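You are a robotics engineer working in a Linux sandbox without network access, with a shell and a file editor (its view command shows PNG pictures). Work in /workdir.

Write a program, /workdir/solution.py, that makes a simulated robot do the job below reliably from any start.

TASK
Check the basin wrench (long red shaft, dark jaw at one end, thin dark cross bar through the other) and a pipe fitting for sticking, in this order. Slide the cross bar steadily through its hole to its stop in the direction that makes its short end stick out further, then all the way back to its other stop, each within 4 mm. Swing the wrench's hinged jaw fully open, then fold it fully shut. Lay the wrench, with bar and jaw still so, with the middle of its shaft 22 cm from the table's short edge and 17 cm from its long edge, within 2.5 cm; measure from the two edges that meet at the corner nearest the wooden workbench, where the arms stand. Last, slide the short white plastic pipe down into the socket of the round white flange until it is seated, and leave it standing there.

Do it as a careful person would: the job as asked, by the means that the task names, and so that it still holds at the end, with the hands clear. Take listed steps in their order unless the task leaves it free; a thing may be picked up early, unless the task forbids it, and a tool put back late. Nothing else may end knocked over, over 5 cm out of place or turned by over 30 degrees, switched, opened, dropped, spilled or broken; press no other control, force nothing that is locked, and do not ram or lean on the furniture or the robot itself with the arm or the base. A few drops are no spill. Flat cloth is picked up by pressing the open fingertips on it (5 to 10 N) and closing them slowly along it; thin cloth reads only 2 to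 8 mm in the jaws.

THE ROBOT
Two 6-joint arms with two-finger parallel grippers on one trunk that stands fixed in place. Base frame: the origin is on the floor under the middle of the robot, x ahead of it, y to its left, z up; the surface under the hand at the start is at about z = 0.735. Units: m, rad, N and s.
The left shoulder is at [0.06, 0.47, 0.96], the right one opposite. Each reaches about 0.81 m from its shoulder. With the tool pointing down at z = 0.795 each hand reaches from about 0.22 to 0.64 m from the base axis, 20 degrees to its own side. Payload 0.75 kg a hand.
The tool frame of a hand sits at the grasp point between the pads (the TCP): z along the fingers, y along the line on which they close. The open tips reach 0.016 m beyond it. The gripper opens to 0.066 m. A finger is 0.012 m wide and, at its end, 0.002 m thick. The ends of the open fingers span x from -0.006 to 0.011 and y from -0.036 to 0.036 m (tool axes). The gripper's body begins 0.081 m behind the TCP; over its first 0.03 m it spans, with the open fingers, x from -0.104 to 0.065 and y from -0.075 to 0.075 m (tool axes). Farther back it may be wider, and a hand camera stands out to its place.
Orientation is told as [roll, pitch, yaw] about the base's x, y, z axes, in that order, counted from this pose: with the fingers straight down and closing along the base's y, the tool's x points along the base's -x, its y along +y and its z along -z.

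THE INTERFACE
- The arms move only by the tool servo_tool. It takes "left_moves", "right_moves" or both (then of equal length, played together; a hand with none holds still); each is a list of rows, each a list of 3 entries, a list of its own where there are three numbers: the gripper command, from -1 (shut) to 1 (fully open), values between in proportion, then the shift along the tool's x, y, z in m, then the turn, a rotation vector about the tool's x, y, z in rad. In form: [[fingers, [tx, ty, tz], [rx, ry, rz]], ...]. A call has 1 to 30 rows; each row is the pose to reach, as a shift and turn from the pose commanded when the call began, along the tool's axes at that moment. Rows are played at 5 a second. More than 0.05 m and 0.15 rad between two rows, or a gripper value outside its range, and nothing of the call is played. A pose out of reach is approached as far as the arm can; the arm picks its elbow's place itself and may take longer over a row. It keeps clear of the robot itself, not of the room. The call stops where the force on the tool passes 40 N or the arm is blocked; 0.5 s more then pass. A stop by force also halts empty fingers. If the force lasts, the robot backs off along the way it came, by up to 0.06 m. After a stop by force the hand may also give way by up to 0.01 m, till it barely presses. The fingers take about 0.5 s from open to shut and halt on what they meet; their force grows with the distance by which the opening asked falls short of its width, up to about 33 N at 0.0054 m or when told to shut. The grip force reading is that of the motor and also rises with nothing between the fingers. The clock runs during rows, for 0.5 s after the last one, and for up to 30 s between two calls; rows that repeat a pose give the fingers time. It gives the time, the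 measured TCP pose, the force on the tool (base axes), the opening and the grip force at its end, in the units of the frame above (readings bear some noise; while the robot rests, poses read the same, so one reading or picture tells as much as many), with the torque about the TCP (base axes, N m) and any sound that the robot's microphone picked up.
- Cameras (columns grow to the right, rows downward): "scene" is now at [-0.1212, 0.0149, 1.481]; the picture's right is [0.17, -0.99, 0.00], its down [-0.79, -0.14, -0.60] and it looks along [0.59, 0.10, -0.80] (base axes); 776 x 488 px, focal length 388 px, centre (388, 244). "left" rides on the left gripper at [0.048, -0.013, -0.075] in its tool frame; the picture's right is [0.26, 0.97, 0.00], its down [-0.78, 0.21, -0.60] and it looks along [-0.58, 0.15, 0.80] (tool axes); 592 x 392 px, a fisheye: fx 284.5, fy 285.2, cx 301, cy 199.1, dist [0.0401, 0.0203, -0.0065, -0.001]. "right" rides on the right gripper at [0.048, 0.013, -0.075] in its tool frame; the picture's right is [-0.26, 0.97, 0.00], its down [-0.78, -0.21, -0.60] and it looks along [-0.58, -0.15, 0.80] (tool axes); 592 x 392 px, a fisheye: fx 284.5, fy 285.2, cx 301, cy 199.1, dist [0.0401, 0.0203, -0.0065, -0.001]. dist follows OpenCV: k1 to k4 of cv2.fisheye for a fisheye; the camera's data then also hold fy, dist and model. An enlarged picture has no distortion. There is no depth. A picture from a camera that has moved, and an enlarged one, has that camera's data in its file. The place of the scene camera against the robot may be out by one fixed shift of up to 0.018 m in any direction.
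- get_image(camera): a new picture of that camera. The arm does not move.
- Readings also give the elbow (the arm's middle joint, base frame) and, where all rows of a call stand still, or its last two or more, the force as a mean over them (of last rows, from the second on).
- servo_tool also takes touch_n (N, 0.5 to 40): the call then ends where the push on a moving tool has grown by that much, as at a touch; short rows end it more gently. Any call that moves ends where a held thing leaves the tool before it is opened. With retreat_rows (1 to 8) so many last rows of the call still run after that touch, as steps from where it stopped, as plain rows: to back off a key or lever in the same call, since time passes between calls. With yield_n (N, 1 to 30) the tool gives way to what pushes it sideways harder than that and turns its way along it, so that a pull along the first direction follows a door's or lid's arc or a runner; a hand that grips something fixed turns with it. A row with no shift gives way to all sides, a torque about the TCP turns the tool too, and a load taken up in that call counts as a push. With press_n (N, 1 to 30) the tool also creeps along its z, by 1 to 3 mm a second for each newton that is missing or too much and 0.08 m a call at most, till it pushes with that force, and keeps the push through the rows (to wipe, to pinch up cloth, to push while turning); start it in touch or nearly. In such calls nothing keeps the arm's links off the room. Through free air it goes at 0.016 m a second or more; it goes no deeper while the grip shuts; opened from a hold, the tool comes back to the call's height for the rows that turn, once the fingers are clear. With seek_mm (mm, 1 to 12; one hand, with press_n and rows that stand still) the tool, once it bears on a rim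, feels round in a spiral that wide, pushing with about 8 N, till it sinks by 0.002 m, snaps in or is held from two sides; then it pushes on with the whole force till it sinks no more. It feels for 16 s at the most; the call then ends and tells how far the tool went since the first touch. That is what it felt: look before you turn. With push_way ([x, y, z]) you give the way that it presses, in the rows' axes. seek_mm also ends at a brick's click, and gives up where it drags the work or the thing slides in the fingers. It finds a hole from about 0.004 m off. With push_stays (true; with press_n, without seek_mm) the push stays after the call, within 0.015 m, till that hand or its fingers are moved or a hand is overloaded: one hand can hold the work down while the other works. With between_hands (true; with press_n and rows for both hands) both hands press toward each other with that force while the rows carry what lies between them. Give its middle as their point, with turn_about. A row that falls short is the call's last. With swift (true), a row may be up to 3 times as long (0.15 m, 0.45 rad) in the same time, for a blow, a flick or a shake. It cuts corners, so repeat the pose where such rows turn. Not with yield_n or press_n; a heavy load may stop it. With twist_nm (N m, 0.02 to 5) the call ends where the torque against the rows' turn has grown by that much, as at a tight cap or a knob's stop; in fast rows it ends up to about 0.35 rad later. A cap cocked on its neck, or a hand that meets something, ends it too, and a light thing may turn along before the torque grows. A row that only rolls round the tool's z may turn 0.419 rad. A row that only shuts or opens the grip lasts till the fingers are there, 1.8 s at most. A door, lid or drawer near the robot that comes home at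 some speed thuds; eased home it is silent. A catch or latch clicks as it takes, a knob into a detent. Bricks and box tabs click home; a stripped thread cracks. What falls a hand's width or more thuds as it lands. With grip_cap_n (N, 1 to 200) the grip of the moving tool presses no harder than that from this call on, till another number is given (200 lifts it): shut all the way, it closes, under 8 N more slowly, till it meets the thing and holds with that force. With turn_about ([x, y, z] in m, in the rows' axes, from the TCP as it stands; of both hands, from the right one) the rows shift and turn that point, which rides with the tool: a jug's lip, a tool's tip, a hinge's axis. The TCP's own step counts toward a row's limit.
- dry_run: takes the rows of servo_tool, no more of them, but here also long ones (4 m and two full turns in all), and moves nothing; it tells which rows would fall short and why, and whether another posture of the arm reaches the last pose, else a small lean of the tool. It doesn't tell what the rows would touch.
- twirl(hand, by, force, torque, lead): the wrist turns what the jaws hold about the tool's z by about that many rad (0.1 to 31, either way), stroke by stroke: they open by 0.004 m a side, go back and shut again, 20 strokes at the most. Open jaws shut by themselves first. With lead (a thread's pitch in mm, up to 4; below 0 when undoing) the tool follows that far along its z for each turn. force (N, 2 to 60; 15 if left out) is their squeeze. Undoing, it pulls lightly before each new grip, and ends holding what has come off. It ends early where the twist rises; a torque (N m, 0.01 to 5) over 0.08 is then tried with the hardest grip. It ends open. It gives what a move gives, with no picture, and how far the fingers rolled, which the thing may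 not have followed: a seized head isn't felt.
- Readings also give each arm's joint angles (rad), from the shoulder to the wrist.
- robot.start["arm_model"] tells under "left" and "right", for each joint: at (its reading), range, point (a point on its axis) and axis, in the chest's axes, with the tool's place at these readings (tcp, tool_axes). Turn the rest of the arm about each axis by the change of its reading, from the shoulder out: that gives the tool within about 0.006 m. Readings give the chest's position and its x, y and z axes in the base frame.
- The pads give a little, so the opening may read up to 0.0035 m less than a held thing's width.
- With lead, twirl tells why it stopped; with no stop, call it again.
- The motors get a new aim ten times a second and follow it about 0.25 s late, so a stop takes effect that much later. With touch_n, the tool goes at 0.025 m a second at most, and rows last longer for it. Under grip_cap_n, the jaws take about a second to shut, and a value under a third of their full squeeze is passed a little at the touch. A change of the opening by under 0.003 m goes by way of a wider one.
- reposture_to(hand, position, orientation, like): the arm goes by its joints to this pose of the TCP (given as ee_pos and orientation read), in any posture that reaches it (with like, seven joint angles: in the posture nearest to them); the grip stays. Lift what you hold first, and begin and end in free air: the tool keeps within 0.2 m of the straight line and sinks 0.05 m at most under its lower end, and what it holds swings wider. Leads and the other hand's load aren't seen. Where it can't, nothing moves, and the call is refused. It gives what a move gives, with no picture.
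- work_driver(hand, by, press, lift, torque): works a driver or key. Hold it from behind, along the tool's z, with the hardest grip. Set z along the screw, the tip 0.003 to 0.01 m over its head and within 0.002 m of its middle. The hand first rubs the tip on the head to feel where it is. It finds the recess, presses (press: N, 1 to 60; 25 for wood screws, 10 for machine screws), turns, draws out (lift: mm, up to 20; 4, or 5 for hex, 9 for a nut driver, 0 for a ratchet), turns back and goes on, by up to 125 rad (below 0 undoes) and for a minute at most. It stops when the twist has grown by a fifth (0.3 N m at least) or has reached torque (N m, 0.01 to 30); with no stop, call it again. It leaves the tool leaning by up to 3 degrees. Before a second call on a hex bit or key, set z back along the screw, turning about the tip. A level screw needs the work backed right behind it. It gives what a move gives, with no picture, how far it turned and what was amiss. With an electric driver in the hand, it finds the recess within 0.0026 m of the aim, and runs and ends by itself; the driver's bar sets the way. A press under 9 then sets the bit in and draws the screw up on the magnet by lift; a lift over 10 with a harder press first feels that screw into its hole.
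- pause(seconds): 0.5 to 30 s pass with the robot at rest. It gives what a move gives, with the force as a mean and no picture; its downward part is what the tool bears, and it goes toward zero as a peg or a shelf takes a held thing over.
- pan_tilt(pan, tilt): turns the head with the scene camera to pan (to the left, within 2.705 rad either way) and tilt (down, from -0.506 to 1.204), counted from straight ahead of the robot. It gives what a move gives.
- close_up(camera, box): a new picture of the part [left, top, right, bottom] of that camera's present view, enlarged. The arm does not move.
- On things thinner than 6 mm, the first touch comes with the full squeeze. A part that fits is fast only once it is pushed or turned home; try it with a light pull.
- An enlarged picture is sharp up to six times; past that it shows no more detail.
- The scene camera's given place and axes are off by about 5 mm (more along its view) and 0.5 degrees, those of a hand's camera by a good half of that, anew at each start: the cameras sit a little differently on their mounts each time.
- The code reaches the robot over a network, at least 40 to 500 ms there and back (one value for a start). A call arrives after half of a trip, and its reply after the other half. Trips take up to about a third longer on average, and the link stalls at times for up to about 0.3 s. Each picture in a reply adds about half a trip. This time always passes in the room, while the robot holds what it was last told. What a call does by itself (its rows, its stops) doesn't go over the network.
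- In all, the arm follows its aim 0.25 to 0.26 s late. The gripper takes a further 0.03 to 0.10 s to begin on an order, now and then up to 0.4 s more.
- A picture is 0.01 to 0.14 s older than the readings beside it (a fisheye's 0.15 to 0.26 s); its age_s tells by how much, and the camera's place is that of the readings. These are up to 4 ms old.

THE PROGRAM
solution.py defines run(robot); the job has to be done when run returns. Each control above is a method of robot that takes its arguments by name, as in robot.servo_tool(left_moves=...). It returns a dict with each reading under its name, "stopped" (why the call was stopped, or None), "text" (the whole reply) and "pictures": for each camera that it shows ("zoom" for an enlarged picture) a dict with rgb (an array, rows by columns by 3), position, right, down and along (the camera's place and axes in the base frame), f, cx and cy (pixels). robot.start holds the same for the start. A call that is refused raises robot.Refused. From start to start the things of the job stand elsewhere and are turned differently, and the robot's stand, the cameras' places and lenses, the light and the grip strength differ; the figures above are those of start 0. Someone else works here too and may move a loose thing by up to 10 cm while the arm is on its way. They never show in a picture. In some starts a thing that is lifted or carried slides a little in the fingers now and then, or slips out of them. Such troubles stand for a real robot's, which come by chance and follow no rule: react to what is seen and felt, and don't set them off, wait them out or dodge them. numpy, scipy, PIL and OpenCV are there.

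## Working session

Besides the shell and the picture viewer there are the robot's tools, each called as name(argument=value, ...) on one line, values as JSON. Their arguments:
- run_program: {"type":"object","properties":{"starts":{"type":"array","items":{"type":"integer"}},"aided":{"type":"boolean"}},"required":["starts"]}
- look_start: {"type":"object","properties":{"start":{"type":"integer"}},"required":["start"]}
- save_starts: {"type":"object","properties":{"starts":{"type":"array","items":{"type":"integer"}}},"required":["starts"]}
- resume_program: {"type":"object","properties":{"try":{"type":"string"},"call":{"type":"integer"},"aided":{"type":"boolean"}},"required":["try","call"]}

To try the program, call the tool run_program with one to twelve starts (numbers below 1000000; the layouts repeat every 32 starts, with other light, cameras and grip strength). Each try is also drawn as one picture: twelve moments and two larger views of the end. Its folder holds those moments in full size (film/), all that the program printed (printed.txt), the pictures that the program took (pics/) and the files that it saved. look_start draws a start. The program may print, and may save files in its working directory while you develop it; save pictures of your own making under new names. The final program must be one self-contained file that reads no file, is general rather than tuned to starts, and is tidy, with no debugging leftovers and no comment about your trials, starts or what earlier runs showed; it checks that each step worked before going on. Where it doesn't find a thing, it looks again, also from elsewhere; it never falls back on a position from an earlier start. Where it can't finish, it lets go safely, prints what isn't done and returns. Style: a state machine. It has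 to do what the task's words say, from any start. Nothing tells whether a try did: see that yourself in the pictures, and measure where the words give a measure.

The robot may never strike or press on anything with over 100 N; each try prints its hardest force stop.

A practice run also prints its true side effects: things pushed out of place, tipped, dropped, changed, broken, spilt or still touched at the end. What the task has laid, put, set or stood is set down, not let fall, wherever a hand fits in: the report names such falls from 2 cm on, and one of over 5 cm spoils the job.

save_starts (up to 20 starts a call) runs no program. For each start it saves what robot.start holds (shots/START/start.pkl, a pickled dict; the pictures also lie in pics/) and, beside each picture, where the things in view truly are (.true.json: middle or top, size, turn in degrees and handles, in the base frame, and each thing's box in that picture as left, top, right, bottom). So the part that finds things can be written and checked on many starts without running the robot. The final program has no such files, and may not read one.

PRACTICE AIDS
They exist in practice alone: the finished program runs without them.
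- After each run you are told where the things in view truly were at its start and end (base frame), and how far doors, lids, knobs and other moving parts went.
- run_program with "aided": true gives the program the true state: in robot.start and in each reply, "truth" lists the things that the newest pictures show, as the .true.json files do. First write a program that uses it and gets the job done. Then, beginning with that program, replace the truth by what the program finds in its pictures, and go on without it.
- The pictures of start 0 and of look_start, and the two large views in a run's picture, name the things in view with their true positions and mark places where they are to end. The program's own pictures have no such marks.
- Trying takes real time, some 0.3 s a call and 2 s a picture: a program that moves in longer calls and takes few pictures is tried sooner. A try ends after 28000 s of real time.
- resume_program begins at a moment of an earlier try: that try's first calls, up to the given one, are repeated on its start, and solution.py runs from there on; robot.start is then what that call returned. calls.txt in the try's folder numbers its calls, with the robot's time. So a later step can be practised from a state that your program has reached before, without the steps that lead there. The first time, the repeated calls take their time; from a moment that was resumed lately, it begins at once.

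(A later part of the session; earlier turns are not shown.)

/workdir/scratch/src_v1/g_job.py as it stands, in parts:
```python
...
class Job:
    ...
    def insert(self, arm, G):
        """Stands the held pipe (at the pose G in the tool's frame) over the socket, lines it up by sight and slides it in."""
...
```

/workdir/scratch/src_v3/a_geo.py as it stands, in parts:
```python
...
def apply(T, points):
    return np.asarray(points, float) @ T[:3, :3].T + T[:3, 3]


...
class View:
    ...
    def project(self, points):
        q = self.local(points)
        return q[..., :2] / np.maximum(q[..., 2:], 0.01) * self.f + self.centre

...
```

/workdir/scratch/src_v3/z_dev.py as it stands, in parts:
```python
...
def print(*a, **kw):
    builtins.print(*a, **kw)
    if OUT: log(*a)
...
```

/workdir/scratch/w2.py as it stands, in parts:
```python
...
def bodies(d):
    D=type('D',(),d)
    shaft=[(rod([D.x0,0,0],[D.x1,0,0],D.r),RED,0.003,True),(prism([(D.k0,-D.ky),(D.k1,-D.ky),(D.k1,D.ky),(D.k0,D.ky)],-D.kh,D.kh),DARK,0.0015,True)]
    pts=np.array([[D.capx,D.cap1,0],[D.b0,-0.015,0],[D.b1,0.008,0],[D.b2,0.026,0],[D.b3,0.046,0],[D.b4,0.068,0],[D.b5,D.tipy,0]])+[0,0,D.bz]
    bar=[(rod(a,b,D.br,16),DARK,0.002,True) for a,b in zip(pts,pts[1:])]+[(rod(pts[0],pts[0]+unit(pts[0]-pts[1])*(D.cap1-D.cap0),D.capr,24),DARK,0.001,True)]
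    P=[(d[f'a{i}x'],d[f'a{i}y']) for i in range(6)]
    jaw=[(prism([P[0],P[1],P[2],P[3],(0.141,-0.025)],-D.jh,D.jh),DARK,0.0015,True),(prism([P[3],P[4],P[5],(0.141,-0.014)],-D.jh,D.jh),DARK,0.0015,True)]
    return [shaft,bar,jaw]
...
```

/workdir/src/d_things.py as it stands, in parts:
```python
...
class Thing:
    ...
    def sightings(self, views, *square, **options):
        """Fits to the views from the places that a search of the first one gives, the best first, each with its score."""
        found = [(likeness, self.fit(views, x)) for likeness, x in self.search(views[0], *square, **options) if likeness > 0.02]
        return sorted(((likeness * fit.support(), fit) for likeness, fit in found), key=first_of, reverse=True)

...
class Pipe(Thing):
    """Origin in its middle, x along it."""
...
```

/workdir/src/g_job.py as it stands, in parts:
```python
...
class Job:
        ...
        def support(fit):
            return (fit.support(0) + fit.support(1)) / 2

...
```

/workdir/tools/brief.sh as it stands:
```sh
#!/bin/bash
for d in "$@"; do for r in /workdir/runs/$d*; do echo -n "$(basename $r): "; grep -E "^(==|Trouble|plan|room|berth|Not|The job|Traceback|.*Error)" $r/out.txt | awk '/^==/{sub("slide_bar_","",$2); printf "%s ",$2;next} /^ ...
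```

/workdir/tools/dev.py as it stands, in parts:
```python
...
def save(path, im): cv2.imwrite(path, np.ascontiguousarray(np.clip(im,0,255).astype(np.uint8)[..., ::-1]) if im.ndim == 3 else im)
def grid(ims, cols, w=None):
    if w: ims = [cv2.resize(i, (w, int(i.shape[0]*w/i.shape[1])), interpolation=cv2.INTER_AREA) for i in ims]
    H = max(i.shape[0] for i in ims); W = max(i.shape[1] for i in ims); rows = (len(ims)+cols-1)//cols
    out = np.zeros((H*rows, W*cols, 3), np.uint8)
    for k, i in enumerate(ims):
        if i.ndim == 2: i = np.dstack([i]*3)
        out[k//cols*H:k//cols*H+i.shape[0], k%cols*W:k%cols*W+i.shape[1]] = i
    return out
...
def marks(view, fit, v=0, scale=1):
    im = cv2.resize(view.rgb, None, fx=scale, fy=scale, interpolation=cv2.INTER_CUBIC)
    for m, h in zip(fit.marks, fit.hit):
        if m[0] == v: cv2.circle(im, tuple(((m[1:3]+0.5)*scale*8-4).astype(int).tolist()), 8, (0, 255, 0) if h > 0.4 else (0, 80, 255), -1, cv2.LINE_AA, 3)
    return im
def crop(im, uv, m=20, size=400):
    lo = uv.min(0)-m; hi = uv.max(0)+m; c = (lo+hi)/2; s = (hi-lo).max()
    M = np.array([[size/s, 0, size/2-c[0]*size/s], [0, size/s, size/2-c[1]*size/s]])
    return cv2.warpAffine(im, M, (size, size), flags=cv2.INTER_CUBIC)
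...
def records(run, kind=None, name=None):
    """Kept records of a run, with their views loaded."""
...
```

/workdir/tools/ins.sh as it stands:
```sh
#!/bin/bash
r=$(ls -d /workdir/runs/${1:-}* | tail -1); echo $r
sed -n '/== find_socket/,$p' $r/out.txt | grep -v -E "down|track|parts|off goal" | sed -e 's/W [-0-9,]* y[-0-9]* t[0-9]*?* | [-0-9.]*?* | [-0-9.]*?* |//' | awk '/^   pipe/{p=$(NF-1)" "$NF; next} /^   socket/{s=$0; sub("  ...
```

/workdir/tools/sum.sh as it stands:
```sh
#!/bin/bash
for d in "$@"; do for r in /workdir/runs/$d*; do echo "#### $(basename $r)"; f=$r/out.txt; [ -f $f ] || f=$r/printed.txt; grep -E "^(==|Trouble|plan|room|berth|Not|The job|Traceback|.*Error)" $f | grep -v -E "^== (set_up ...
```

```bash
cd /workdir; tools/brief.sh 035_; grep -h -E "lined up|depth" runs/035_*/out.txt | cut -c1-150; grep -h -A0 "   stroke \[" runs/035_*/out.txt | sed -e 's/| P .*//' | cut -c1-140; W=170 tools/sum.sh 035_start13 | sed -n '/lay_wrench/,$p'
```

```text
035_start11:  out [room 12.22] (b 0.0l) (b 0.25l) back (b 0.24l) swing_jaw (b 0.0l) lay_wrench [berth 2.27] (w 0.04r) (b 1.0l) check_wrench survey seat_pipe (w 0.49r) find_socket enter_socket find_socket enter_socket find_socket enter_socket find_socket enter_socket find_socket enter_socket push_home check_all <The job is done.> 
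035_start12:  out (b 0.37l) back (b 0.21l) swing_jaw (b 0.0l) lay_wrench [berth 1.44] (b 0.36l) check_wrench survey seat_pipe (w 0.05r) <Trouble: the white pipe is not where it was set down> recover survey seat_pipe (w 0.46r) find_socket <Trouble: the flange is not where it was> recover survey seat_pipe (w 0.92r) find_socket <Trouble: the flange is not where it was> recover survey seat_pipe (w 0.92r) <Trouble: the white pipe is not where it was> recover survey seat_pipe (w 1.06r) find_socket <Trouble: the pipe is not in the fingers as it should be> recover survey seat_pipe (w 1.22r) find_socket enter_socket push_home check_all <The job is done.> 
035_start13:  out (b 0.0r) out (b 0.0r) back (b 0.02r) swing_jaw (b 0.0l) lay_wrench [berth 0.64] (b 0.85l) check_wrench survey seat_pipe (w 0.25r) seat_pipe (w 0.78r) find_socket enter_socket find_socket enter_socket <Trouble: the pipe is not in the fingers as it should be> recover survey seat_pipe (w 1.51r) find_socket enter_socket find_socket <Trouble: the pipe is not in the fingers as it should be> recover survey seat_pipe (w 1.75r) find_socket enter_socket push_home check_all <The job is done.> 
035_start15:  out [room 5.14] (b 0.0l) (b 0.27l) back (b 0.31l) swing_jaw (b 0.04l) lay_wrench [berth 2.26] (f 0.55r) (b 0.16l) check_wrench survey seat_pipe (w 0.52r) <Trouble: the white pipe is not where it was> recover survey seat_pipe (w 1.06r) <Trouble: the white pipe is not where it was> recover survey seat_pipe (w 1.02r) <Trouble: the white pipe is not where it was> recover survey seat_pipe (w 1.12r) find_socket enter_socket push_home check_all <The job is done.> 
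035_start17:  out (b 0.0r) back (b 0.33r) swing_jaw [room 2.12] (b 0.0l) (b 0.01l) lay_wrench [berth 2.5] (f 0.47l) (b 1.08l) check_wrench survey seat_pipe (w 0.46r) find_socket enter_socket push_home check_all <The job is done.> 
035_start4:  out (b 0.0r) back (b 0.04r) swing_jaw (b 0.0l) lay_wrench [berth 0.88] (b 0.03l) check_wrench survey seat_pipe (w 1.17l) find_socket enter_socket push_home check_all <The job is done.> 
   depth [(0.55, np.float64(2.3)), (0.55, np.float64(2.3)), (0.55, np.float64(2.3))]
lined up left basin wrench [ 18.3 -12.1  -2.3 -29.3]
   depth [(0.69, np.float64(-1.4)), (0.69, np.float64(-1.4)), (0.51, np.float64(-1.7))]
lined up right basin wrench [18.  -4.6  1.4 -0.1]
   depth [(0.54, np.float64(-0.4)), (0.56, np.float64(-0.5)), (0.35, np.float64(-2.1))]
lined up left basin wrench [ 9.6 10.3  0.5 11.6]
   depth [(0.61, np.float64(-1.8)), (0.61, np.float64(-1.8)), (0.61, np.float64(-1.7))]
lined up right basin wrench [ 9.6  7.1  1.7 -1.3]
   depth [(0.61, np.float64(-1.4)), (0.61, np.float64(-1.4)), (0.61, np.float64(-1.4))]
lined up left basin wrench [10.5  6.9  1.4  4.7]
   depth [(0.66, np.float64(-2.2)), (0.66, np.float64(-2.2)), (0.45, np.float64(-2.3))]
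lined up right basin wrench [-3.9  0.1  2.2 -9.4]
   depth [(0.57, np.float64(-0.1)), (0.56, np.float64(0.1)), (0.57, np.float64(0.1))]
lined up left basin wrench [ 0.2  7.6  0.1 -0.1]
   depth [(0.63, np.float64(-3.2)), (0.63, np.float64(-3.3)), (0.36, np.float64(-2.8))]
lined up right basin wrench [25.7  4.5  3.2 -4.6]
   depth [(0.54, np.float64(-0.4)), (0.54, np.float64(-0.4)), (0.56, np.float64(-0.6))]
lined up left basin wrench [-13.1  -3.4   0.6  -5.5]
   depth [(0.68, np.float64(-0.5)), (0.68, np.float64(-0.5)), (0.68, np.float64(-0.4))]
lined up right basin wrench [-1.6 -3.9  0.5  3.3]
   depth [(0.56, np.float64(-3.4)), (0.56, np.float64(-3.5)), (0.52, np.float64(-3.4))]
lined up left basin wrench [29.3  1.   3.5 29. ]
   depth [(0.59, np.float64(3.5)), (0.39, np.float64(-3.9)), (0.59, np.float64(3.5))]
lined up right basin wrench [-0.4 -2.9 -3.5 20.6]
   stroke [ 1.  -1.2 -1.9 -7.3 -4.1  3.3] 0.0087 W 416,138,746 y61 t4 | 0.03 | 2.4 
--
   stroke [  4.6  -3.8  -1.5 -11.4 -15.7 -11.2] 0.0091 W 413,140,745 y60 t0 | -0.0 | 2.1 
--
   stroke [ 0.4 -1.  -1.4 -7.  -7.1  2.8] 0.0089 W 356,128,745 y49 t1 | 0.03 | 1.0 
--
   stroke [  3.   -3.7   0.4 -17.9 -13.1  -8.1] 0.0093 W 354,130,745 y48 t0 | -0.0 | 0.7 
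--
   stroke [ 0.1  6.9 -1.5 19.9 -7.8  0.3] 0.0088 W 348,94,745 y49 t0 | 0.0252 | 0.7 
--
   stroke [-0.9  4.9 -1.6 13.4 -5.8  4.6] 0.0093 W 353,94,746 y51 t2 | 0.03 | 0.2 
--
   stroke [  8.9  -2.6  -1.4   7.   -4.7 -10. ] 0.0091 W 355,99,746 y51 t3 | -0.0 | -0.0 
--
   stroke [-0.  -3.6 -0.5 -8.8 -5.6  5.8] 0.0085 W 395,132,745 y61 t0 | 0.03 | 0.0 
--
   stroke [  3.5  -4.   -0.  -15.  -13.6 -17.7] 0.0092 W 392,134,745 y59 t0 | -0.0 | -0.0 
--
   stroke [-1.5  5.4 -2.6 14.2 -3.6  6.4] 0.009 W 406,106,746 y48 t2 | 0.03 | -0.0 
--
   stroke [  8.6   0.4  -2.7   7.3 -15.7 -14.9] 0.0091 W 408,114,746 y47 t3 | -0.0 | -0.0 
--
   stroke [-1.4  5.7 -2.4 14.5 -1.9  1.8] 0.0091 W 346,73,746 y48 t2 | 0.03 | 1.5 
--
   stroke [  7.1   1.   -1.5   9.7  -6.9 -12.2] 0.0092 W 349,80,746 y47 t3 | -0.0 | -0.0 
== lay_wrench W 350,102,745 y49 t0 | 0.0001 | 0.0 | P 438,-64,746 y-138 t0 | F 438,71,751 y30 t0
berth 0.64 [-4.  0.] 94.0
plan basin wrench 0 0.85 left [51. 41. 90.  0. 49. 99.]
== check_wrench W 375,73,745 y95 t0 | 0.0 | 0.0 | P 438,-64,746 y-138 t0 | F 438,71,751 y30 t0
== survey W 375,73,745 y95 t0 | 0.0 | 0.0 | P 438,-64,746 y-138 t0 | F 438,71,751 y30 t0
== seat_pipe W 375,73,745 y95 t0 | 0.0 | 0.0 | P 438,-64,746 y-138 t0 | F 438,71,751 y30 t0
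plan white pipe 0 0.25 right [47. 49. 75. -2. 42.  6.]
== seat_pipe W 375,73,745 y95 t0 | 0.0 | 0.0 | P 440,-64,746 y-104 t0 | F 438,71,751 y30 t0
plan white pipe 0 0.78 right [ 38.  43.  92.  46.  26. -76.]
== find_socket W 375,73,745 y95 t0 | 0.0 | 0.0 | P 444,91,836 y141 t89 | F 438,71,751 y30 t0
== enter_socket W 375,73,745 y95 t0 | 0.0 | 0.0 | P 442,92,839 y155 t90 | F 438,71,751 y30 t0
== find_socket W 375,73,745 y95 t0 | 0.0 | 0.0 | P 442,84,853 y80 t80 | F 441,73,751 y29 t0
== enter_socket W 375,73,745 y95 t0 | 0.0 | 0.0 | P 444,92,838 y100 t90 | F 441,73,751 y29 t0
Trouble: the pipe is not in the fingers as it should be
== survey W 375,73,745 y95 t0 | 0.0 | 0.0 | P 443,-64,746 y-105 t0 | F 441,73,751 y29 t0
== seat_pipe W 375,73,745 y95 t0 | 0.0 | 0.0 | P 443,-64,746 y-105 t0 | F 441,73,751 y29 t0
plan white pipe 0 1.51 right [ 39.  43.  93.  46.  24. -72.]
== find_socket W 375,73,745 y95 t0 | 0.0 | 0.0 | P 445,95,836 y-90 t92 | F 441,73,751 y29 t0
== enter_socket W 375,73,745 y95 t0 | 0.0 | 0.0 | P 445,96,845 y-95 t93 | F 441,73,751 y29 t0
== find_socket W 375,73,745 y95 t0 | 0.0 | 0.0 | P 449,86,855 y82 t79 | F 445,77,751 y28 t0
Trouble: the pipe is not in the fingers as it should be
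== survey W 375,73,745 y95 t0 | 0.0 | 0.0 | P 446,-62,746 y-107 t0 | F 445,77,751 y28 t0
== seat_pipe W 375,73,745 y95 t0 | 0.0 | 0.0 | P 446,-62,746 y-107 t0 | F 445,77,751 y28 t0
plan white pipe 0 1.75 right [ 35.  44.  96.  74.  28. -95.]
== find_socket W 375,73,745 y95 t0 | 0.0 | 0.0 | P 461,88,836 y-19 t90 | F 445,77,751 y28 t0
== enter_socket W 375,73,745 y95 t0 | 0.0 | 0.0 | P 463,90,844 y-94 t90 | F 445,77,751 y28 t0
== push_home W 375,73,745 y95 t0 | 0.0 | 0.0 | P 455,87,816 y39 t80 | F 448,81,751 y28 t0
== check_all W 375,73,745 y95 t0 | 0.0 | 0.0 | P 449,83,796 y132 t90 | F 449,83,751 y29 t0
The job is done.
```

View /workdir/runs/035_start13/film.png

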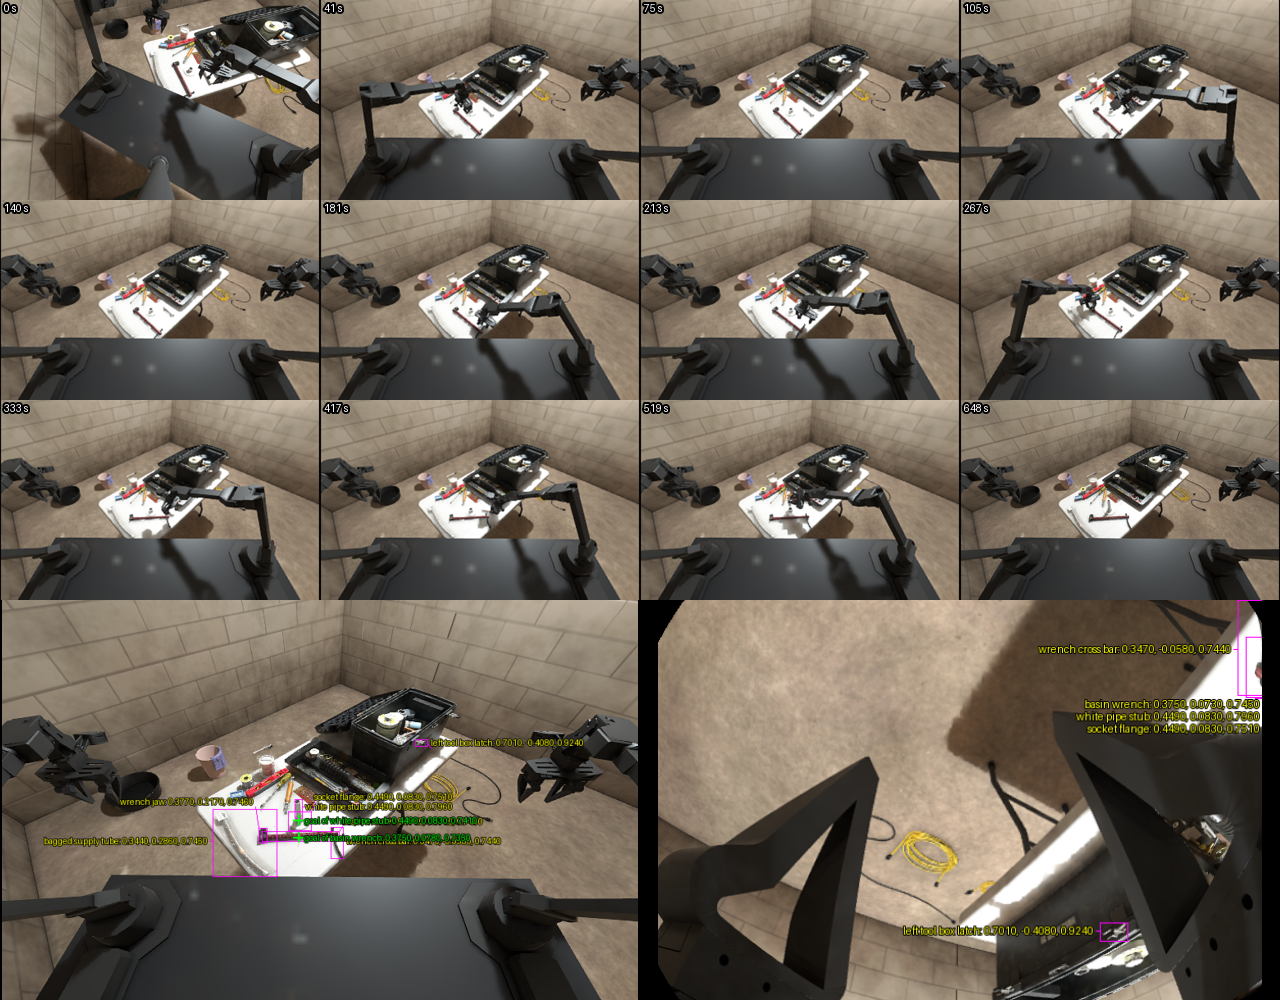

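```bash
cd /workdir; tools/ins.sh 035_start11; tools/ins.sh 035_start13 | head -50
```

```text
/workdir/runs/035_start11
== find_socket P 490,18,834 y87 t90 | F 472,14,751 y145 t0
 off [21.6 6.3 20.2] side 1.2 P 493,20,843 y166 t90 | F 472,14,751 y145 t0 pipe 0.98 0.99 [-0.8 0.6 -0.2 0. ] [0.84, 0.93]
== enter_socket P 493,20,843 y166 t90 | F 472,14,751 y145 t0
 off [-3.9 -1.2 5.8] side -0.2 P 481,17,826 y20 t75 | F 472,14,751 y145 t0 pipe 0.96 0.97 [ 0.3 -0.3 -0.1 0. ] [0.91, 0.84]
 off [ 2.1 2.4 -1. ] side -1.6 P 484,18,820 y18 t80 | F 475,15,751 y145 t0 pipe 0.99 0.98 [ 0.3 -0.6 -0.1 0. ] [0.46, 0.72]
== find_socket P 483,19,854 y16 t80 | F 475,15,751 y145 t0
 off [17.2 7.6 17.3] side -1.6 P 492,21,839 y28 t90 | F 475,15,751 y145 t0 pipe 0.99 1.0 [ 2.3 0.5 -0.3 0. ] [0.86, 0.88]
== enter_socket P 492,21,839 y28 t90 | F 475,15,751 y145 t0
 off [-2.5 -1.4 6.4] side 0.5 P 485,16,827 y19 t76 | F 475,15,751 y145 t0 pipe 0.98 0.99 [ 0.4 -0.3 0. 0. ] [0.88, 0.91]
 off [ 2.6 2.6 -1.4] side -1.6 P 487,19,820 y18 t80 | F 478,16,751 y145 t0 pipe 0.99 0.99 [ 1. -0. -0.2 0. ] [0.49, 0.72]
== find_socket P 485,21,853 y16 t80 | F 478,16,751 y145 t0
 off [18.6 7.9 18.6] side -1.3 P 496,22,841 y152 t90 | F 478,16,751 y145 t0 pipe 1.0 1.0 [ 2.8 1.2 -0.3 0. ] [0.83, 0.91]
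== enter_socket P 496,22,841 y152 t90 | F 478,16,751 y145 t0
 off [-2.2 -1.4 7.5] side 0.5 P 489,18,828 y19 t76 | F 478,16,751 y145 t0 pipe 0.98 0.99 [ 0.4 0.3 -0. 0. ] [0.9, 0.87]
 off [ 1.6 2.2 -1.6] side -1.5 P 490,20,819 y18 t79 | F 480,16,751 y146 t0 pipe 0.99 0.99 [ 0.3 -1. -0.2 0. ] [0.54, 0.69]
== find_socket P 489,20,854 y16 t80 | F 480,16,751 y146 t0
 off [18.5 8.9 17.6] side -2.1 P 498,24,839 y166 t90 | F 480,16,751 y146 t0 pipe 0.98 1.0 [ 2. 0.5 -0.3 0. ] [0.83, 0.93]
== enter_socket P 498,24,839 y166 t90 | F 480,16,751 y146 t0
 off [-2.5 -1.1 7.2] side 0.1 P 491,19,827 y19 t76 | F 480,16,751 y146 t0 pipe 0.98 0.98 [0.5 0.1 0.1 0. ] [0.88, 0.83]
 off [ 1.1 2.7 -1.1] side -2.2 P 492,21,820 y20 t80 | F 483,17,751 y147 t0 pipe 0.98 0.99 [ 0.5 -0.3 -0.2 0. ] [0.64, 0.82]
== find_socket P 492,22,854 y19 t80 | F 483,17,751 y147 t0
 off [18.8 8. 18.3] side -1.2 P 502,24,840 y-175 t90 | F 483,17,751 y147 t0 pipe 0.98 1.0 [ 1.8 0.9 -0.5 0. ] [0.85, 0.91]
== enter_socket P 502,24,840 y-175 t90 | F 483,17,751 y147 t0
 off [-1. -1.3 7.4] side 0.8 P 495,20,828 y19 t76 | F 483,17,751 y147 t0 pipe 0.98 0.98 [ 0.1 0.7 -0.3 0. ] [0.88, 0.9]
 off [ 1. 2.8 -2.1] side -2.3 P 494,21,819 y19 t80 | F 485,17,751 y147 t0 pipe 0.99 0.99 [ 0.5 -1.6 -0.2 0. ] [0.57, 0.76]
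== push_home P 494,21,819 y19 t80 | F 485,17,751 y147 t0
 in [0.2 0.7 1. 0.4 1.4 1. ] P 484,16,809 y156 t90 | F 484,16,751 y147 t0
 in [ 0.5 1.3 -0.1 0.1 -2.7 -0. ] P 484,16,796 y-179 t90 | F 484,16,751 y147 t0
== check_all P 484,16,796 y104 t90 | F 484,16,751 y147 t0
 stands [502.3 12.3 -0.6 0.6 -0.4] [0.91, 0.85, 0.97]
The job is done.
/workdir/runs/035_start13
== find_socket P 444,91,836 y141 t89 | F 438,71,751 y30 t0
 off [ 5.2 19.6 18.4] side 1.1 P 442,92,839 y155 t90 | F 438,71,751 y30 t0 pipe 0.7 0.71 [-0.6 1.2 0.2 0. ] [0.99, 0.72]
== enter_socket P 442,92,839 y155 t90 | F 438,71,751 y30 t0
 off [-0.6 -2.3 6.9] side -0.2 P 440,83,826 y79 t75 | F 438,71,751 y30 t0 pipe 0.6 0.64 [-0.1 -0.9 -0.1 0. ] [0.86, 0.7]
 off [ 1.1 2. -1.6] side 0.7 P 442,84,819 y80 t79 | F 440,74,751 y29 t0 pipe 0.62 0.67 [-0.4 -0. -0.3 0. ] [0.3, 0.62]
== find_socket P 442,84,853 y80 t80 | F 441,73,751 y29 t0
 off [ 3.6 17.7 16.7] side -0.3 P 444,92,838 y100 t90 | F 441,73,751 y29 t0 pipe 0.68 0.73 [ 2.8 2.6 -0. 0. ] [0.96, 0.67]
== enter_socket P 444,92,838 y100 t90 | F 441,73,751 y29 t0
Trouble: the pipe is not in the fingers as it should be
== recover P 444,84,825 y80 t75 | F 441,73,751 y29 t0
== survey P 443,-64,746 y-105 t0 | F 441,73,751 y29 t0
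 stands [447.1 72.7 -3.6 -2.5 -0.6] [0.93, 0.82, 0.11]
 stands [447.1 72.7 -6.6 5.6 -0.7] [0.93, 0.82, 0.12]
 stands [447.2 72.8 1.7 -18.7 0.7] [0.88, 0.84, 0.13]
 stands [447.1 72.8 -2.9 -26.2 -9.4] [0.89, 0.88, 0.08]
 stands [443.5 72.4 -3. 5.2 3.5] [0.67, 0.5, 0.13]
 stands [443.5 72.3 -2.3 -17.4 -7.6] [0.67, 0.5, 0.11]
 stands [447.2 72.8 1.5 5.8 6.8] [0.89, 0.84, 0.13]
 stands [450.9 66.7 8.6 10.7 10.9] [0.19, 0.32, 0.29]
 stands [447.2 72.8 1.7 -18.7 0.7] [0.88, 0.85, 0.13]
== seat_pipe P 443,-64,746 y-105 t0 | F 441,73,751 y29 t0
plan white pipe 0 1.51 right [ 39. 43. 93. 46. 24. -72.]
 held 0.0204 [ 1. 0.2 1.7 1.1 -0.9 -0.2] P 444,-64,746 y-105 t1 | F 441,73,751 y29 t0
== find_socket P 445,95,836 y-90 t92 | F 441,73,751 y29 t0
 off [ 5.6 24.1 20.4] side 0.4 P 445,96,845 y-95 t93 | F 441,73,751 y29 t0 pipe 0.73 0.78 [-0.5 1.1 -0.2 0. ] [0.97, 0.71]
== enter_socket P 445,96,845 y-95 t93 | F 441,73,751 y29 t0
 off [-1.5 -0.1 5.8] side -1.5 P 443,84,826 y71 t78 | F 441,73,751 y29 t0 pipe 0.75 0.86 [-0.3 -0.6 -0. 0. ] [0.98, 0.83]
 off [-1.2 -2.8 8. ] side -0.5 P 444,85,827 y80 t75 | F 441,73,751 y29 t0 pipe 0.86 0.87 [ 1.6 -0. 0.1 0. ] [0.94, 0.8]
 off [ 1.2 0.8 -1. ] side 1.0 P 447,86,819 y81 t79 | F 445,77,751 y28 t0 pipe 0.83 0.88 [ 0.9 1.9 -0.2 0. ] [0.84, 0.58]
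== find_socket P 449,86,855 y82 t79 | F 445,77,751 y28 t0
Trouble: the pipe is not in the fingers as it should be
== recover P 448,96,838 y106 t89 | F 445,77,751 y28 t0
== survey P 446,-62,746 y-107 t0 | F 445,77,751 y28 t0
 stands [451.3 75.9 -2.5 3.6 -3.5] [0.93, 0.86, 0.13]
 stands [451.4 75.9 6.1 50.5 9.8] [0.93, 0.88, 0.14]
 stands [451.3 76. -3.2 -16.6 -0.7] [0.94, 0.84, 0.13]
 stands [451.3 75.9 -2.6 3.4 -3.1] [0.93, 0.86, 0.13]
 stands [447.7 75.6 -4. -3. -2.3] [0.65, 0.51, 0.08]
 stands [447.6 75.6 -0.2 -40. -6.8] [0.64, 0.51, 0.1]
 stands [451.4 75.9 14.6 13.8 21.4] [0.93, 0.88, 0.28]
 stands [456.1 72.1 6.1 33. 11.7] [0.18, 0.32, 0.27]
 stands [451.4 76. 7.6 -26.8 8.1] [0.93, 0.86, 0.09]
== seat_pipe P 446,-62,746 y-107 t0 | F 445,77,751 y28 t0
plan white pipe 0 1.75 right [ 35. 44. 96. 74. 28. -95.]
 held 0.0205 [ 0.6 -0. -0.8 3.5 6.4 0. ] P 447,-62,746 y-106 t5 | F 445,77,751 y28 t0
== find_socket P 461,88,836 y-19 t90 | F 445,77,751 y28 t0
 off [17.2 10.7 22.6] side 2.8 P 463,90,844 y-94 t90 | F 445,77,751 y28 t0 pipe 0.75 0.78 [ 0.2 0.7 -0.3 0. ] [0.92, 0.67]
== enter_socket P 463,90,844 y-94 t90 | F 445,77,751 y28 t0
 off [-4. -1.1 6.4] side -1.8 P 453,86,825 y37 t76 | F 445,77,751 y28 t0 pipe 0.8 0.8 [ 0.4 -0.2 0. 0. ] [1.0, 0.82]
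```

```bash
cd /workdir; for s in 12 15; do echo "## $s"; sed -n '/== seat_pipe/,$p' runs/035_start$s/out.txt | grep -v -E "down|parts|stands|track basin|off goal" | sed -e 's/W [-0-9,]* y[-0-9]* t[0-9]*?* | [-0-9.]*?* | [-0-9.]*?* |//' | tr -s ' ' | cut -c1-140 | head -70; done
```

```text
## 12
== seat_pipe P 351,-69,746 y53 t0 | F 501,-68,751 y-131 t0
plan white pipe 0 0.05 right [53. 46. 80. -0. 54. 1.]
 track white pipe 0.12 [0.58] [ 0.9 -0.5 0. 4. ]
 held 0.0197 [-0.6 0.9 -0.3 0.5 -0.9 -0. ] P 351,-68,746 y53 t3 | F 501,-68,751 y-131 t0
 lifted 0.018 [-0.8 0.1 0.4 -0. 1.7 -2.5] P 350,-69,764 y53 t3 | F 501,-68,751 y-131 t0
 carried [-1.2 -0.6 -2.6 -4.2 1.5 1.8] 0.0197 P 389,-68,761 y99 t3 | F 501,-68,751 y-131 t0
 set [ 0.1 0.2 0.3 -3.4 3.7 2.1] P 390,-68,746 y99 t3 | F 501,-68,751 y-131 t0
 track white pipe 0.13 [0.37] [ -4.8 -2.2 0. -69.7]
== recover P 389,-68,746 y99 t0 | F 501,-68,751 y-131 t0
== survey P 389,-68,746 y99 t0 | F 501,-68,751 y-131 t0
 track flange 0.68 [0.93, 0.89] [-0. 0. 0. 0.]
 track white pipe 0.6 [0.91] [-2.2 1.1 0. 0.2]
== seat_pipe P 389,-68,746 y99 t0 | F 501,-68,751 y-131 t0
plan white pipe 0 0.46 right [ 38. 42. 95. 49. 37. -99.]
 track white pipe 0.15 [0.59] [ -0.3 -1.6 0. -24.4]
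 held 0.0196 [ 0.4 1.1 0.4 3.3 -4.3 1.3] P 388,-67,746 y98 t1 | F 501,-68,751 y-131 t0
== find_socket P 506,-51,836 y-43 t90 | F 501,-68,751 y-131 t0
 pipe [2.3 0.1 0.3 0. 9.9] 0.63 0.63
 socket [ 2.8 -0.9 -0.5 0. ] [0.56, 0.54]
Trouble: the flange is not where it was
== recover P 505,-47,840 y6 t90 | F 501,-68,751 y-131 t0
== survey P 387,-67,746 y98 t0 | F 501,-68,751 y-131 t0
 track flange 0.68 [0.93, 0.89] [ 0. -0. 0. 0.]
 track white pipe 0.56 [0.91] [-2.4 2.5 0. -2.8]
== seat_pipe P 387,-67,746 y98 t0 | F 501,-68,751 y-131 t0
plan white pipe 0 0.92 right [ 34. 45. 94. 60. 46. -105.]
 track white pipe 0.21 [0.66] [-0.6 -2.1 0. 50.9]
 held 0.0207 [ 2.2 1. -0.3 -0.1 -5. 1.2] P 387,-67,746 y99 t2 | F 501,-68,751 y-131 t0
== find_socket P 505,-47,841 y158 t90 | F 501,-68,751 y-131 t0
 pipe [ 1.1 -0.7 1.9 0. -19.6] 0.7 0.63
 socket [ 2.7 -1. -0.4 0. ] [0.53, 0.47]
Trouble: the flange is not where it was
== recover P 506,-51,835 y174 t90 | F 501,-68,751 y-131 t0
== survey P 385,-68,746 y99 t0 | F 501,-68,751 y-131 t0
 track flange 0.68 [0.92, 0.89] [-0. 0. 0. 0.]
 track white pipe 0.59 [0.88] [ -0.4 0.5 0. -18.5]
== seat_pipe P 385,-68,746 y99 t0 | F 501,-68,751 y-131 t0
plan white pipe 0 0.92 right [ 37. 40. 105. 78. 32. -133.]
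 track white pipe 0.12 [0.54] [-1.3 -0.2 0. 20.9]
Trouble: the white pipe is not where it was
== recover P 385,-68,746 y99 t0 | F 501,-68,751 y-131 t0
== survey P 385,-68,746 y99 t0 | F 501,-68,751 y-131 t0
 track flange 0.67 [0.93, 0.88] [0. 0. 0. 0.]
 track white pipe 0.61 [0.9] [-0.2 1.4 0. 0.4]
== seat_pipe P 385,-68,746 y99 t0 | F 501,-68,751 y-131 t0
plan white pipe 0 1.06 right [ 39. 42. 96. 49. 37. -99.]
 track white pipe 0.14 [0.67] [ 0.3 -2. 0. -15.2]
 held 0.0195 [ 1.3 1.2 0.1 7.6 -1.8 0.7] P 385,-66,746 y99 t1 | F 501,-68,751 y-131 t0
== find_socket P 515,-33,843 y69 t133 | F 501,-68,751 y-131 t0
 pipe [ 9.6 0.2 2.6 140.9 -4.5] 0.43 0.55
Trouble: the pipe is not in the fingers as it should be
== recover P 513,-31,846 y69 t133 | F 501,-68,751 y-131 t0
== survey P 383,-63,746 y99 t47 | F 501,-68,751 y-131 t0
 track flange 0.68 [0.93, 0.89] [-0. 0. 0. 0.]
 track white pipe 0.6 [0.91] [-3.2 6.2 0. 3.2]
== seat_pipe P 383,-63,746 y99 t47 | F 501,-68,751 y-131 t0
plan white pipe 0 1.22 right [ 41. 45. 94. 65. 37. -111.]
 track white pipe 0.23 [0.77] [ 1.5 -6.3 0. 7.5]
 track white pipe 0.22 [0.72] [ 0.2 -2.3 0. 0.5]
 held 0.0199 [-0. -0.2 0.2 1.5 0.7 -6.5] P 382,-64,746 y99 t45 | F 501,-68,751 y-131 t0
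== find_socket P 517,-64,829 y-179 t88 | F 501,-68,751 y-131 t0
 pipe [ 6.1 -1. -0.1 0. -29.2] 0.9 0.97
 socket [ 2.6 -1.7 -0.2 0. ] [0.78, 0.85]
 off [17. 8.5 11.8] side -5.5 P 517,-63,830 y-177 t88 | F 501,-68,751 y-131 t0
== enter_socket P 517,-63,830 y-177 t88 | F 501,-68,751 y-131 t0
 pipe [ 3. -0.4 -1. 0. 5.1] 0.71 0.78
 socket [0.2 0.1 0. 0. ] [0.47, 0.24]
 off [-3.6 0.7 4.3] side -1.2 P 509,-68,823 y-166 t77 | F 501,-68,751 y-131 t0
 pipe [-1.4 -0.2 -0.3 0. 3.3] 0.77 0.79
 socket [0.2 0. 0. 0. ] [0.48, 0.54]
## 15
== seat_pipe P 301,-54,746 y-72 t0 | F 528,-49,751 y41 t0
plan white pipe 0 0.52 right [ 48. 37. 107. 57. 33. -108.]
 track white pipe 0.12 [0.49] [ 5.8 -0. 0. -143.7]
Trouble: the white pipe is not where it was
== recover P 301,-54,746 y-72 t0 | F 528,-49,751 y41 t0
== survey P 301,-54,746 y-72 t0 | F 528,-49,751 y41 t0
 track flange 0.72 [0.96, 0.97] [-0. 0. 0. 0.]
 track white pipe 0.44 [0.97] [-0. 0. 0. 0.]
== seat_pipe P 301,-54,746 y-72 t0 | F 528,-49,751 y41 t0
plan white pipe 0 1.06 right [ 43. 40. 104. 64. 45. -113.]
 track white pipe 0.09 [0.41] [ 6.1 10.5 0. -150. ]
Trouble: the white pipe is not where it was
== recover P 301,-54,746 y-72 t0 | F 528,-49,751 y41 t0
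== survey P 301,-54,746 y-72 t0 | F 528,-49,751 y41 t0
 track flange 0.72 [0.95, 0.97] [0. 0. 0. 0.]
 track white pipe 0.44 [0.97] [-0. 0. 0. -0.2]
== seat_pipe P 301,-54,746 y-72 t0 | F 528,-49,751 y41 t0
plan white pipe 0 1.02 right [ 46. 36. 115. 88. 31. -145.]
 track white pipe 0.13 [0.5] [ 11.8 2. 0. -216.3]
Trouble: the white pipe is not where it was
== recover P 301,-54,746 y-72 t0 | F 528,-49,751 y41 t0
== survey P 301,-54,746 y-72 t0 | F 528,-49,751 y41 t0
 track flange 0.72 [0.95, 0.97] [-0. 0. 0. 0.]
 track white pipe 0.44 [0.97] [0. 0. 0. 0.2]
== seat_pipe P 301,-54,746 y-72 t0 | F 528,-49,751 y41 t0
plan white pipe 0 1.12 right [ 48. 37. 107. 57. 33. -108.]
 track white pipe 0.13 [0.7] [ -0.2 -1.3 0. -24.2]
 held 0.0197 [ 1.6 1.7 0.6 1.3 -2.4 0.5] P 302,-53,746 y-73 t2 | F 528,-49,751 y41 t0
== find_socket P 548,-44,834 y100 t90 | F 528,-49,751 y41 t0
 pipe [ 2.7 -0.2 0.7 0. 4.2] 0.98 0.98
 socket [ 0.1 -0.2 0. 0. ] [0.86, 0.77]
 off [19.6 7. 19. ] side -0.3 P 549,-42,841 y-168 t91 | F 528,-49,751 y41 t0
== enter_socket P 549,-42,841 y-168 t91 | F 528,-49,751 y41 t0
 pipe [-0.6 -0.5 -0.9 30.6 -7.8] 0.84 0.93
 socket [-0.7 -0.3 -0.3 0. ] [1.0, 0.82]
 off [ 0.4 -0.3 5.5] side 0.4 P 540,-47,826 y20 t76 | F 528,-49,751 y41 t0
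 pipe [ 0.1 -0.2 -0.1 0. -3.4] 0.94 0.94
 socket [-0.5 -0.5 -0.1 0. ] [0.2, 0.64]
 off [ 3.6 1.5 -2.5] side -0.3 P 541,-46,818 y19 t78 | F 531,-50,751 y41 t0
== push_home P 541,-46,818 y19 t78 | F 531,-50,751 y41 t0
 in [1.2 2.2 1. 4.3 3.9 3.2] P 529,-48,809 y33 t88 | F 528,-49,751 y41 t0
 in [ 0.3 2.3 0.5 3.3 -1.7 2.7] P 528,-48,796 y46 t89 | F 527,-49,751 y42 t0
== check_all P 527,-49,796 y99 t90 | F 527,-49,751 y42 t0
The job is done.
```

```bash
cd /workdir; cat > scratch/p4.py <<'E'
import sys; sys.path.insert(0,'tools')
import dev
from dev import *
dev.__dict__['log']=lambda *a:None
ims=[]
for run in sys.argv[1:]:
    R=[r for r in records(run,'track','white pipe') if r['views'] and r['views'][0].joints is not None]
    for r in R[:4]:
        th=Pipe(); th.x=r['x'].copy(); v=r['views'][0]
        found=th.sightings([v],th.x,0.025,0.25)+th.sightings([v],th.x,0.005,0.03,count=1)
        s,f=max(found,key=first_of)
        print(run,round(s,2),round(f.support(),2),v.rgb.shape,v.white)
        ims.append(crop(marks(v,f,scale=1),v.project(apply(th.pose,Pipe.bodies[0][0][0])),60,480))
save('scratch/o.png',grid(ims,4))
E
python3 scratch/p4.py 035_start12 035_start15 035_start13
```

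```text
035_start12 0.12 0.58 (592, 592, 3) [255. 255. 255.]
035_start12 0.13 0.37 (592, 592, 3) [255. 255. 255.]
035_start12 0.15 0.59 (592, 592, 3) [255. 255. 255.]
035_start12 0.21 0.66 (592, 592, 3) [255. 255. 255.]
035_start15 0.12 0.49 (592, 592, 3) [244. 245. 238.]
035_start15 0.09 0.41 (592, 592, 3) [232. 232. 225.]
035_start15 0.13 0.5 (592, 592, 3) [243. 243. 236.]
035_start15 0.13 0.7 (592, 592, 3) [241. 242. 235.]
035_start13 0.28 0.88 (592, 592, 3) [255. 255. 255.]
035_start13 0.33 0.97 (592, 592, 3) [248. 253. 251.]
035_start13 0.24 0.82 (592, 592, 3) [255. 255. 255.]
035_start13 0.18 0.69 (592, 592, 3) [255. 255. 255.]
```

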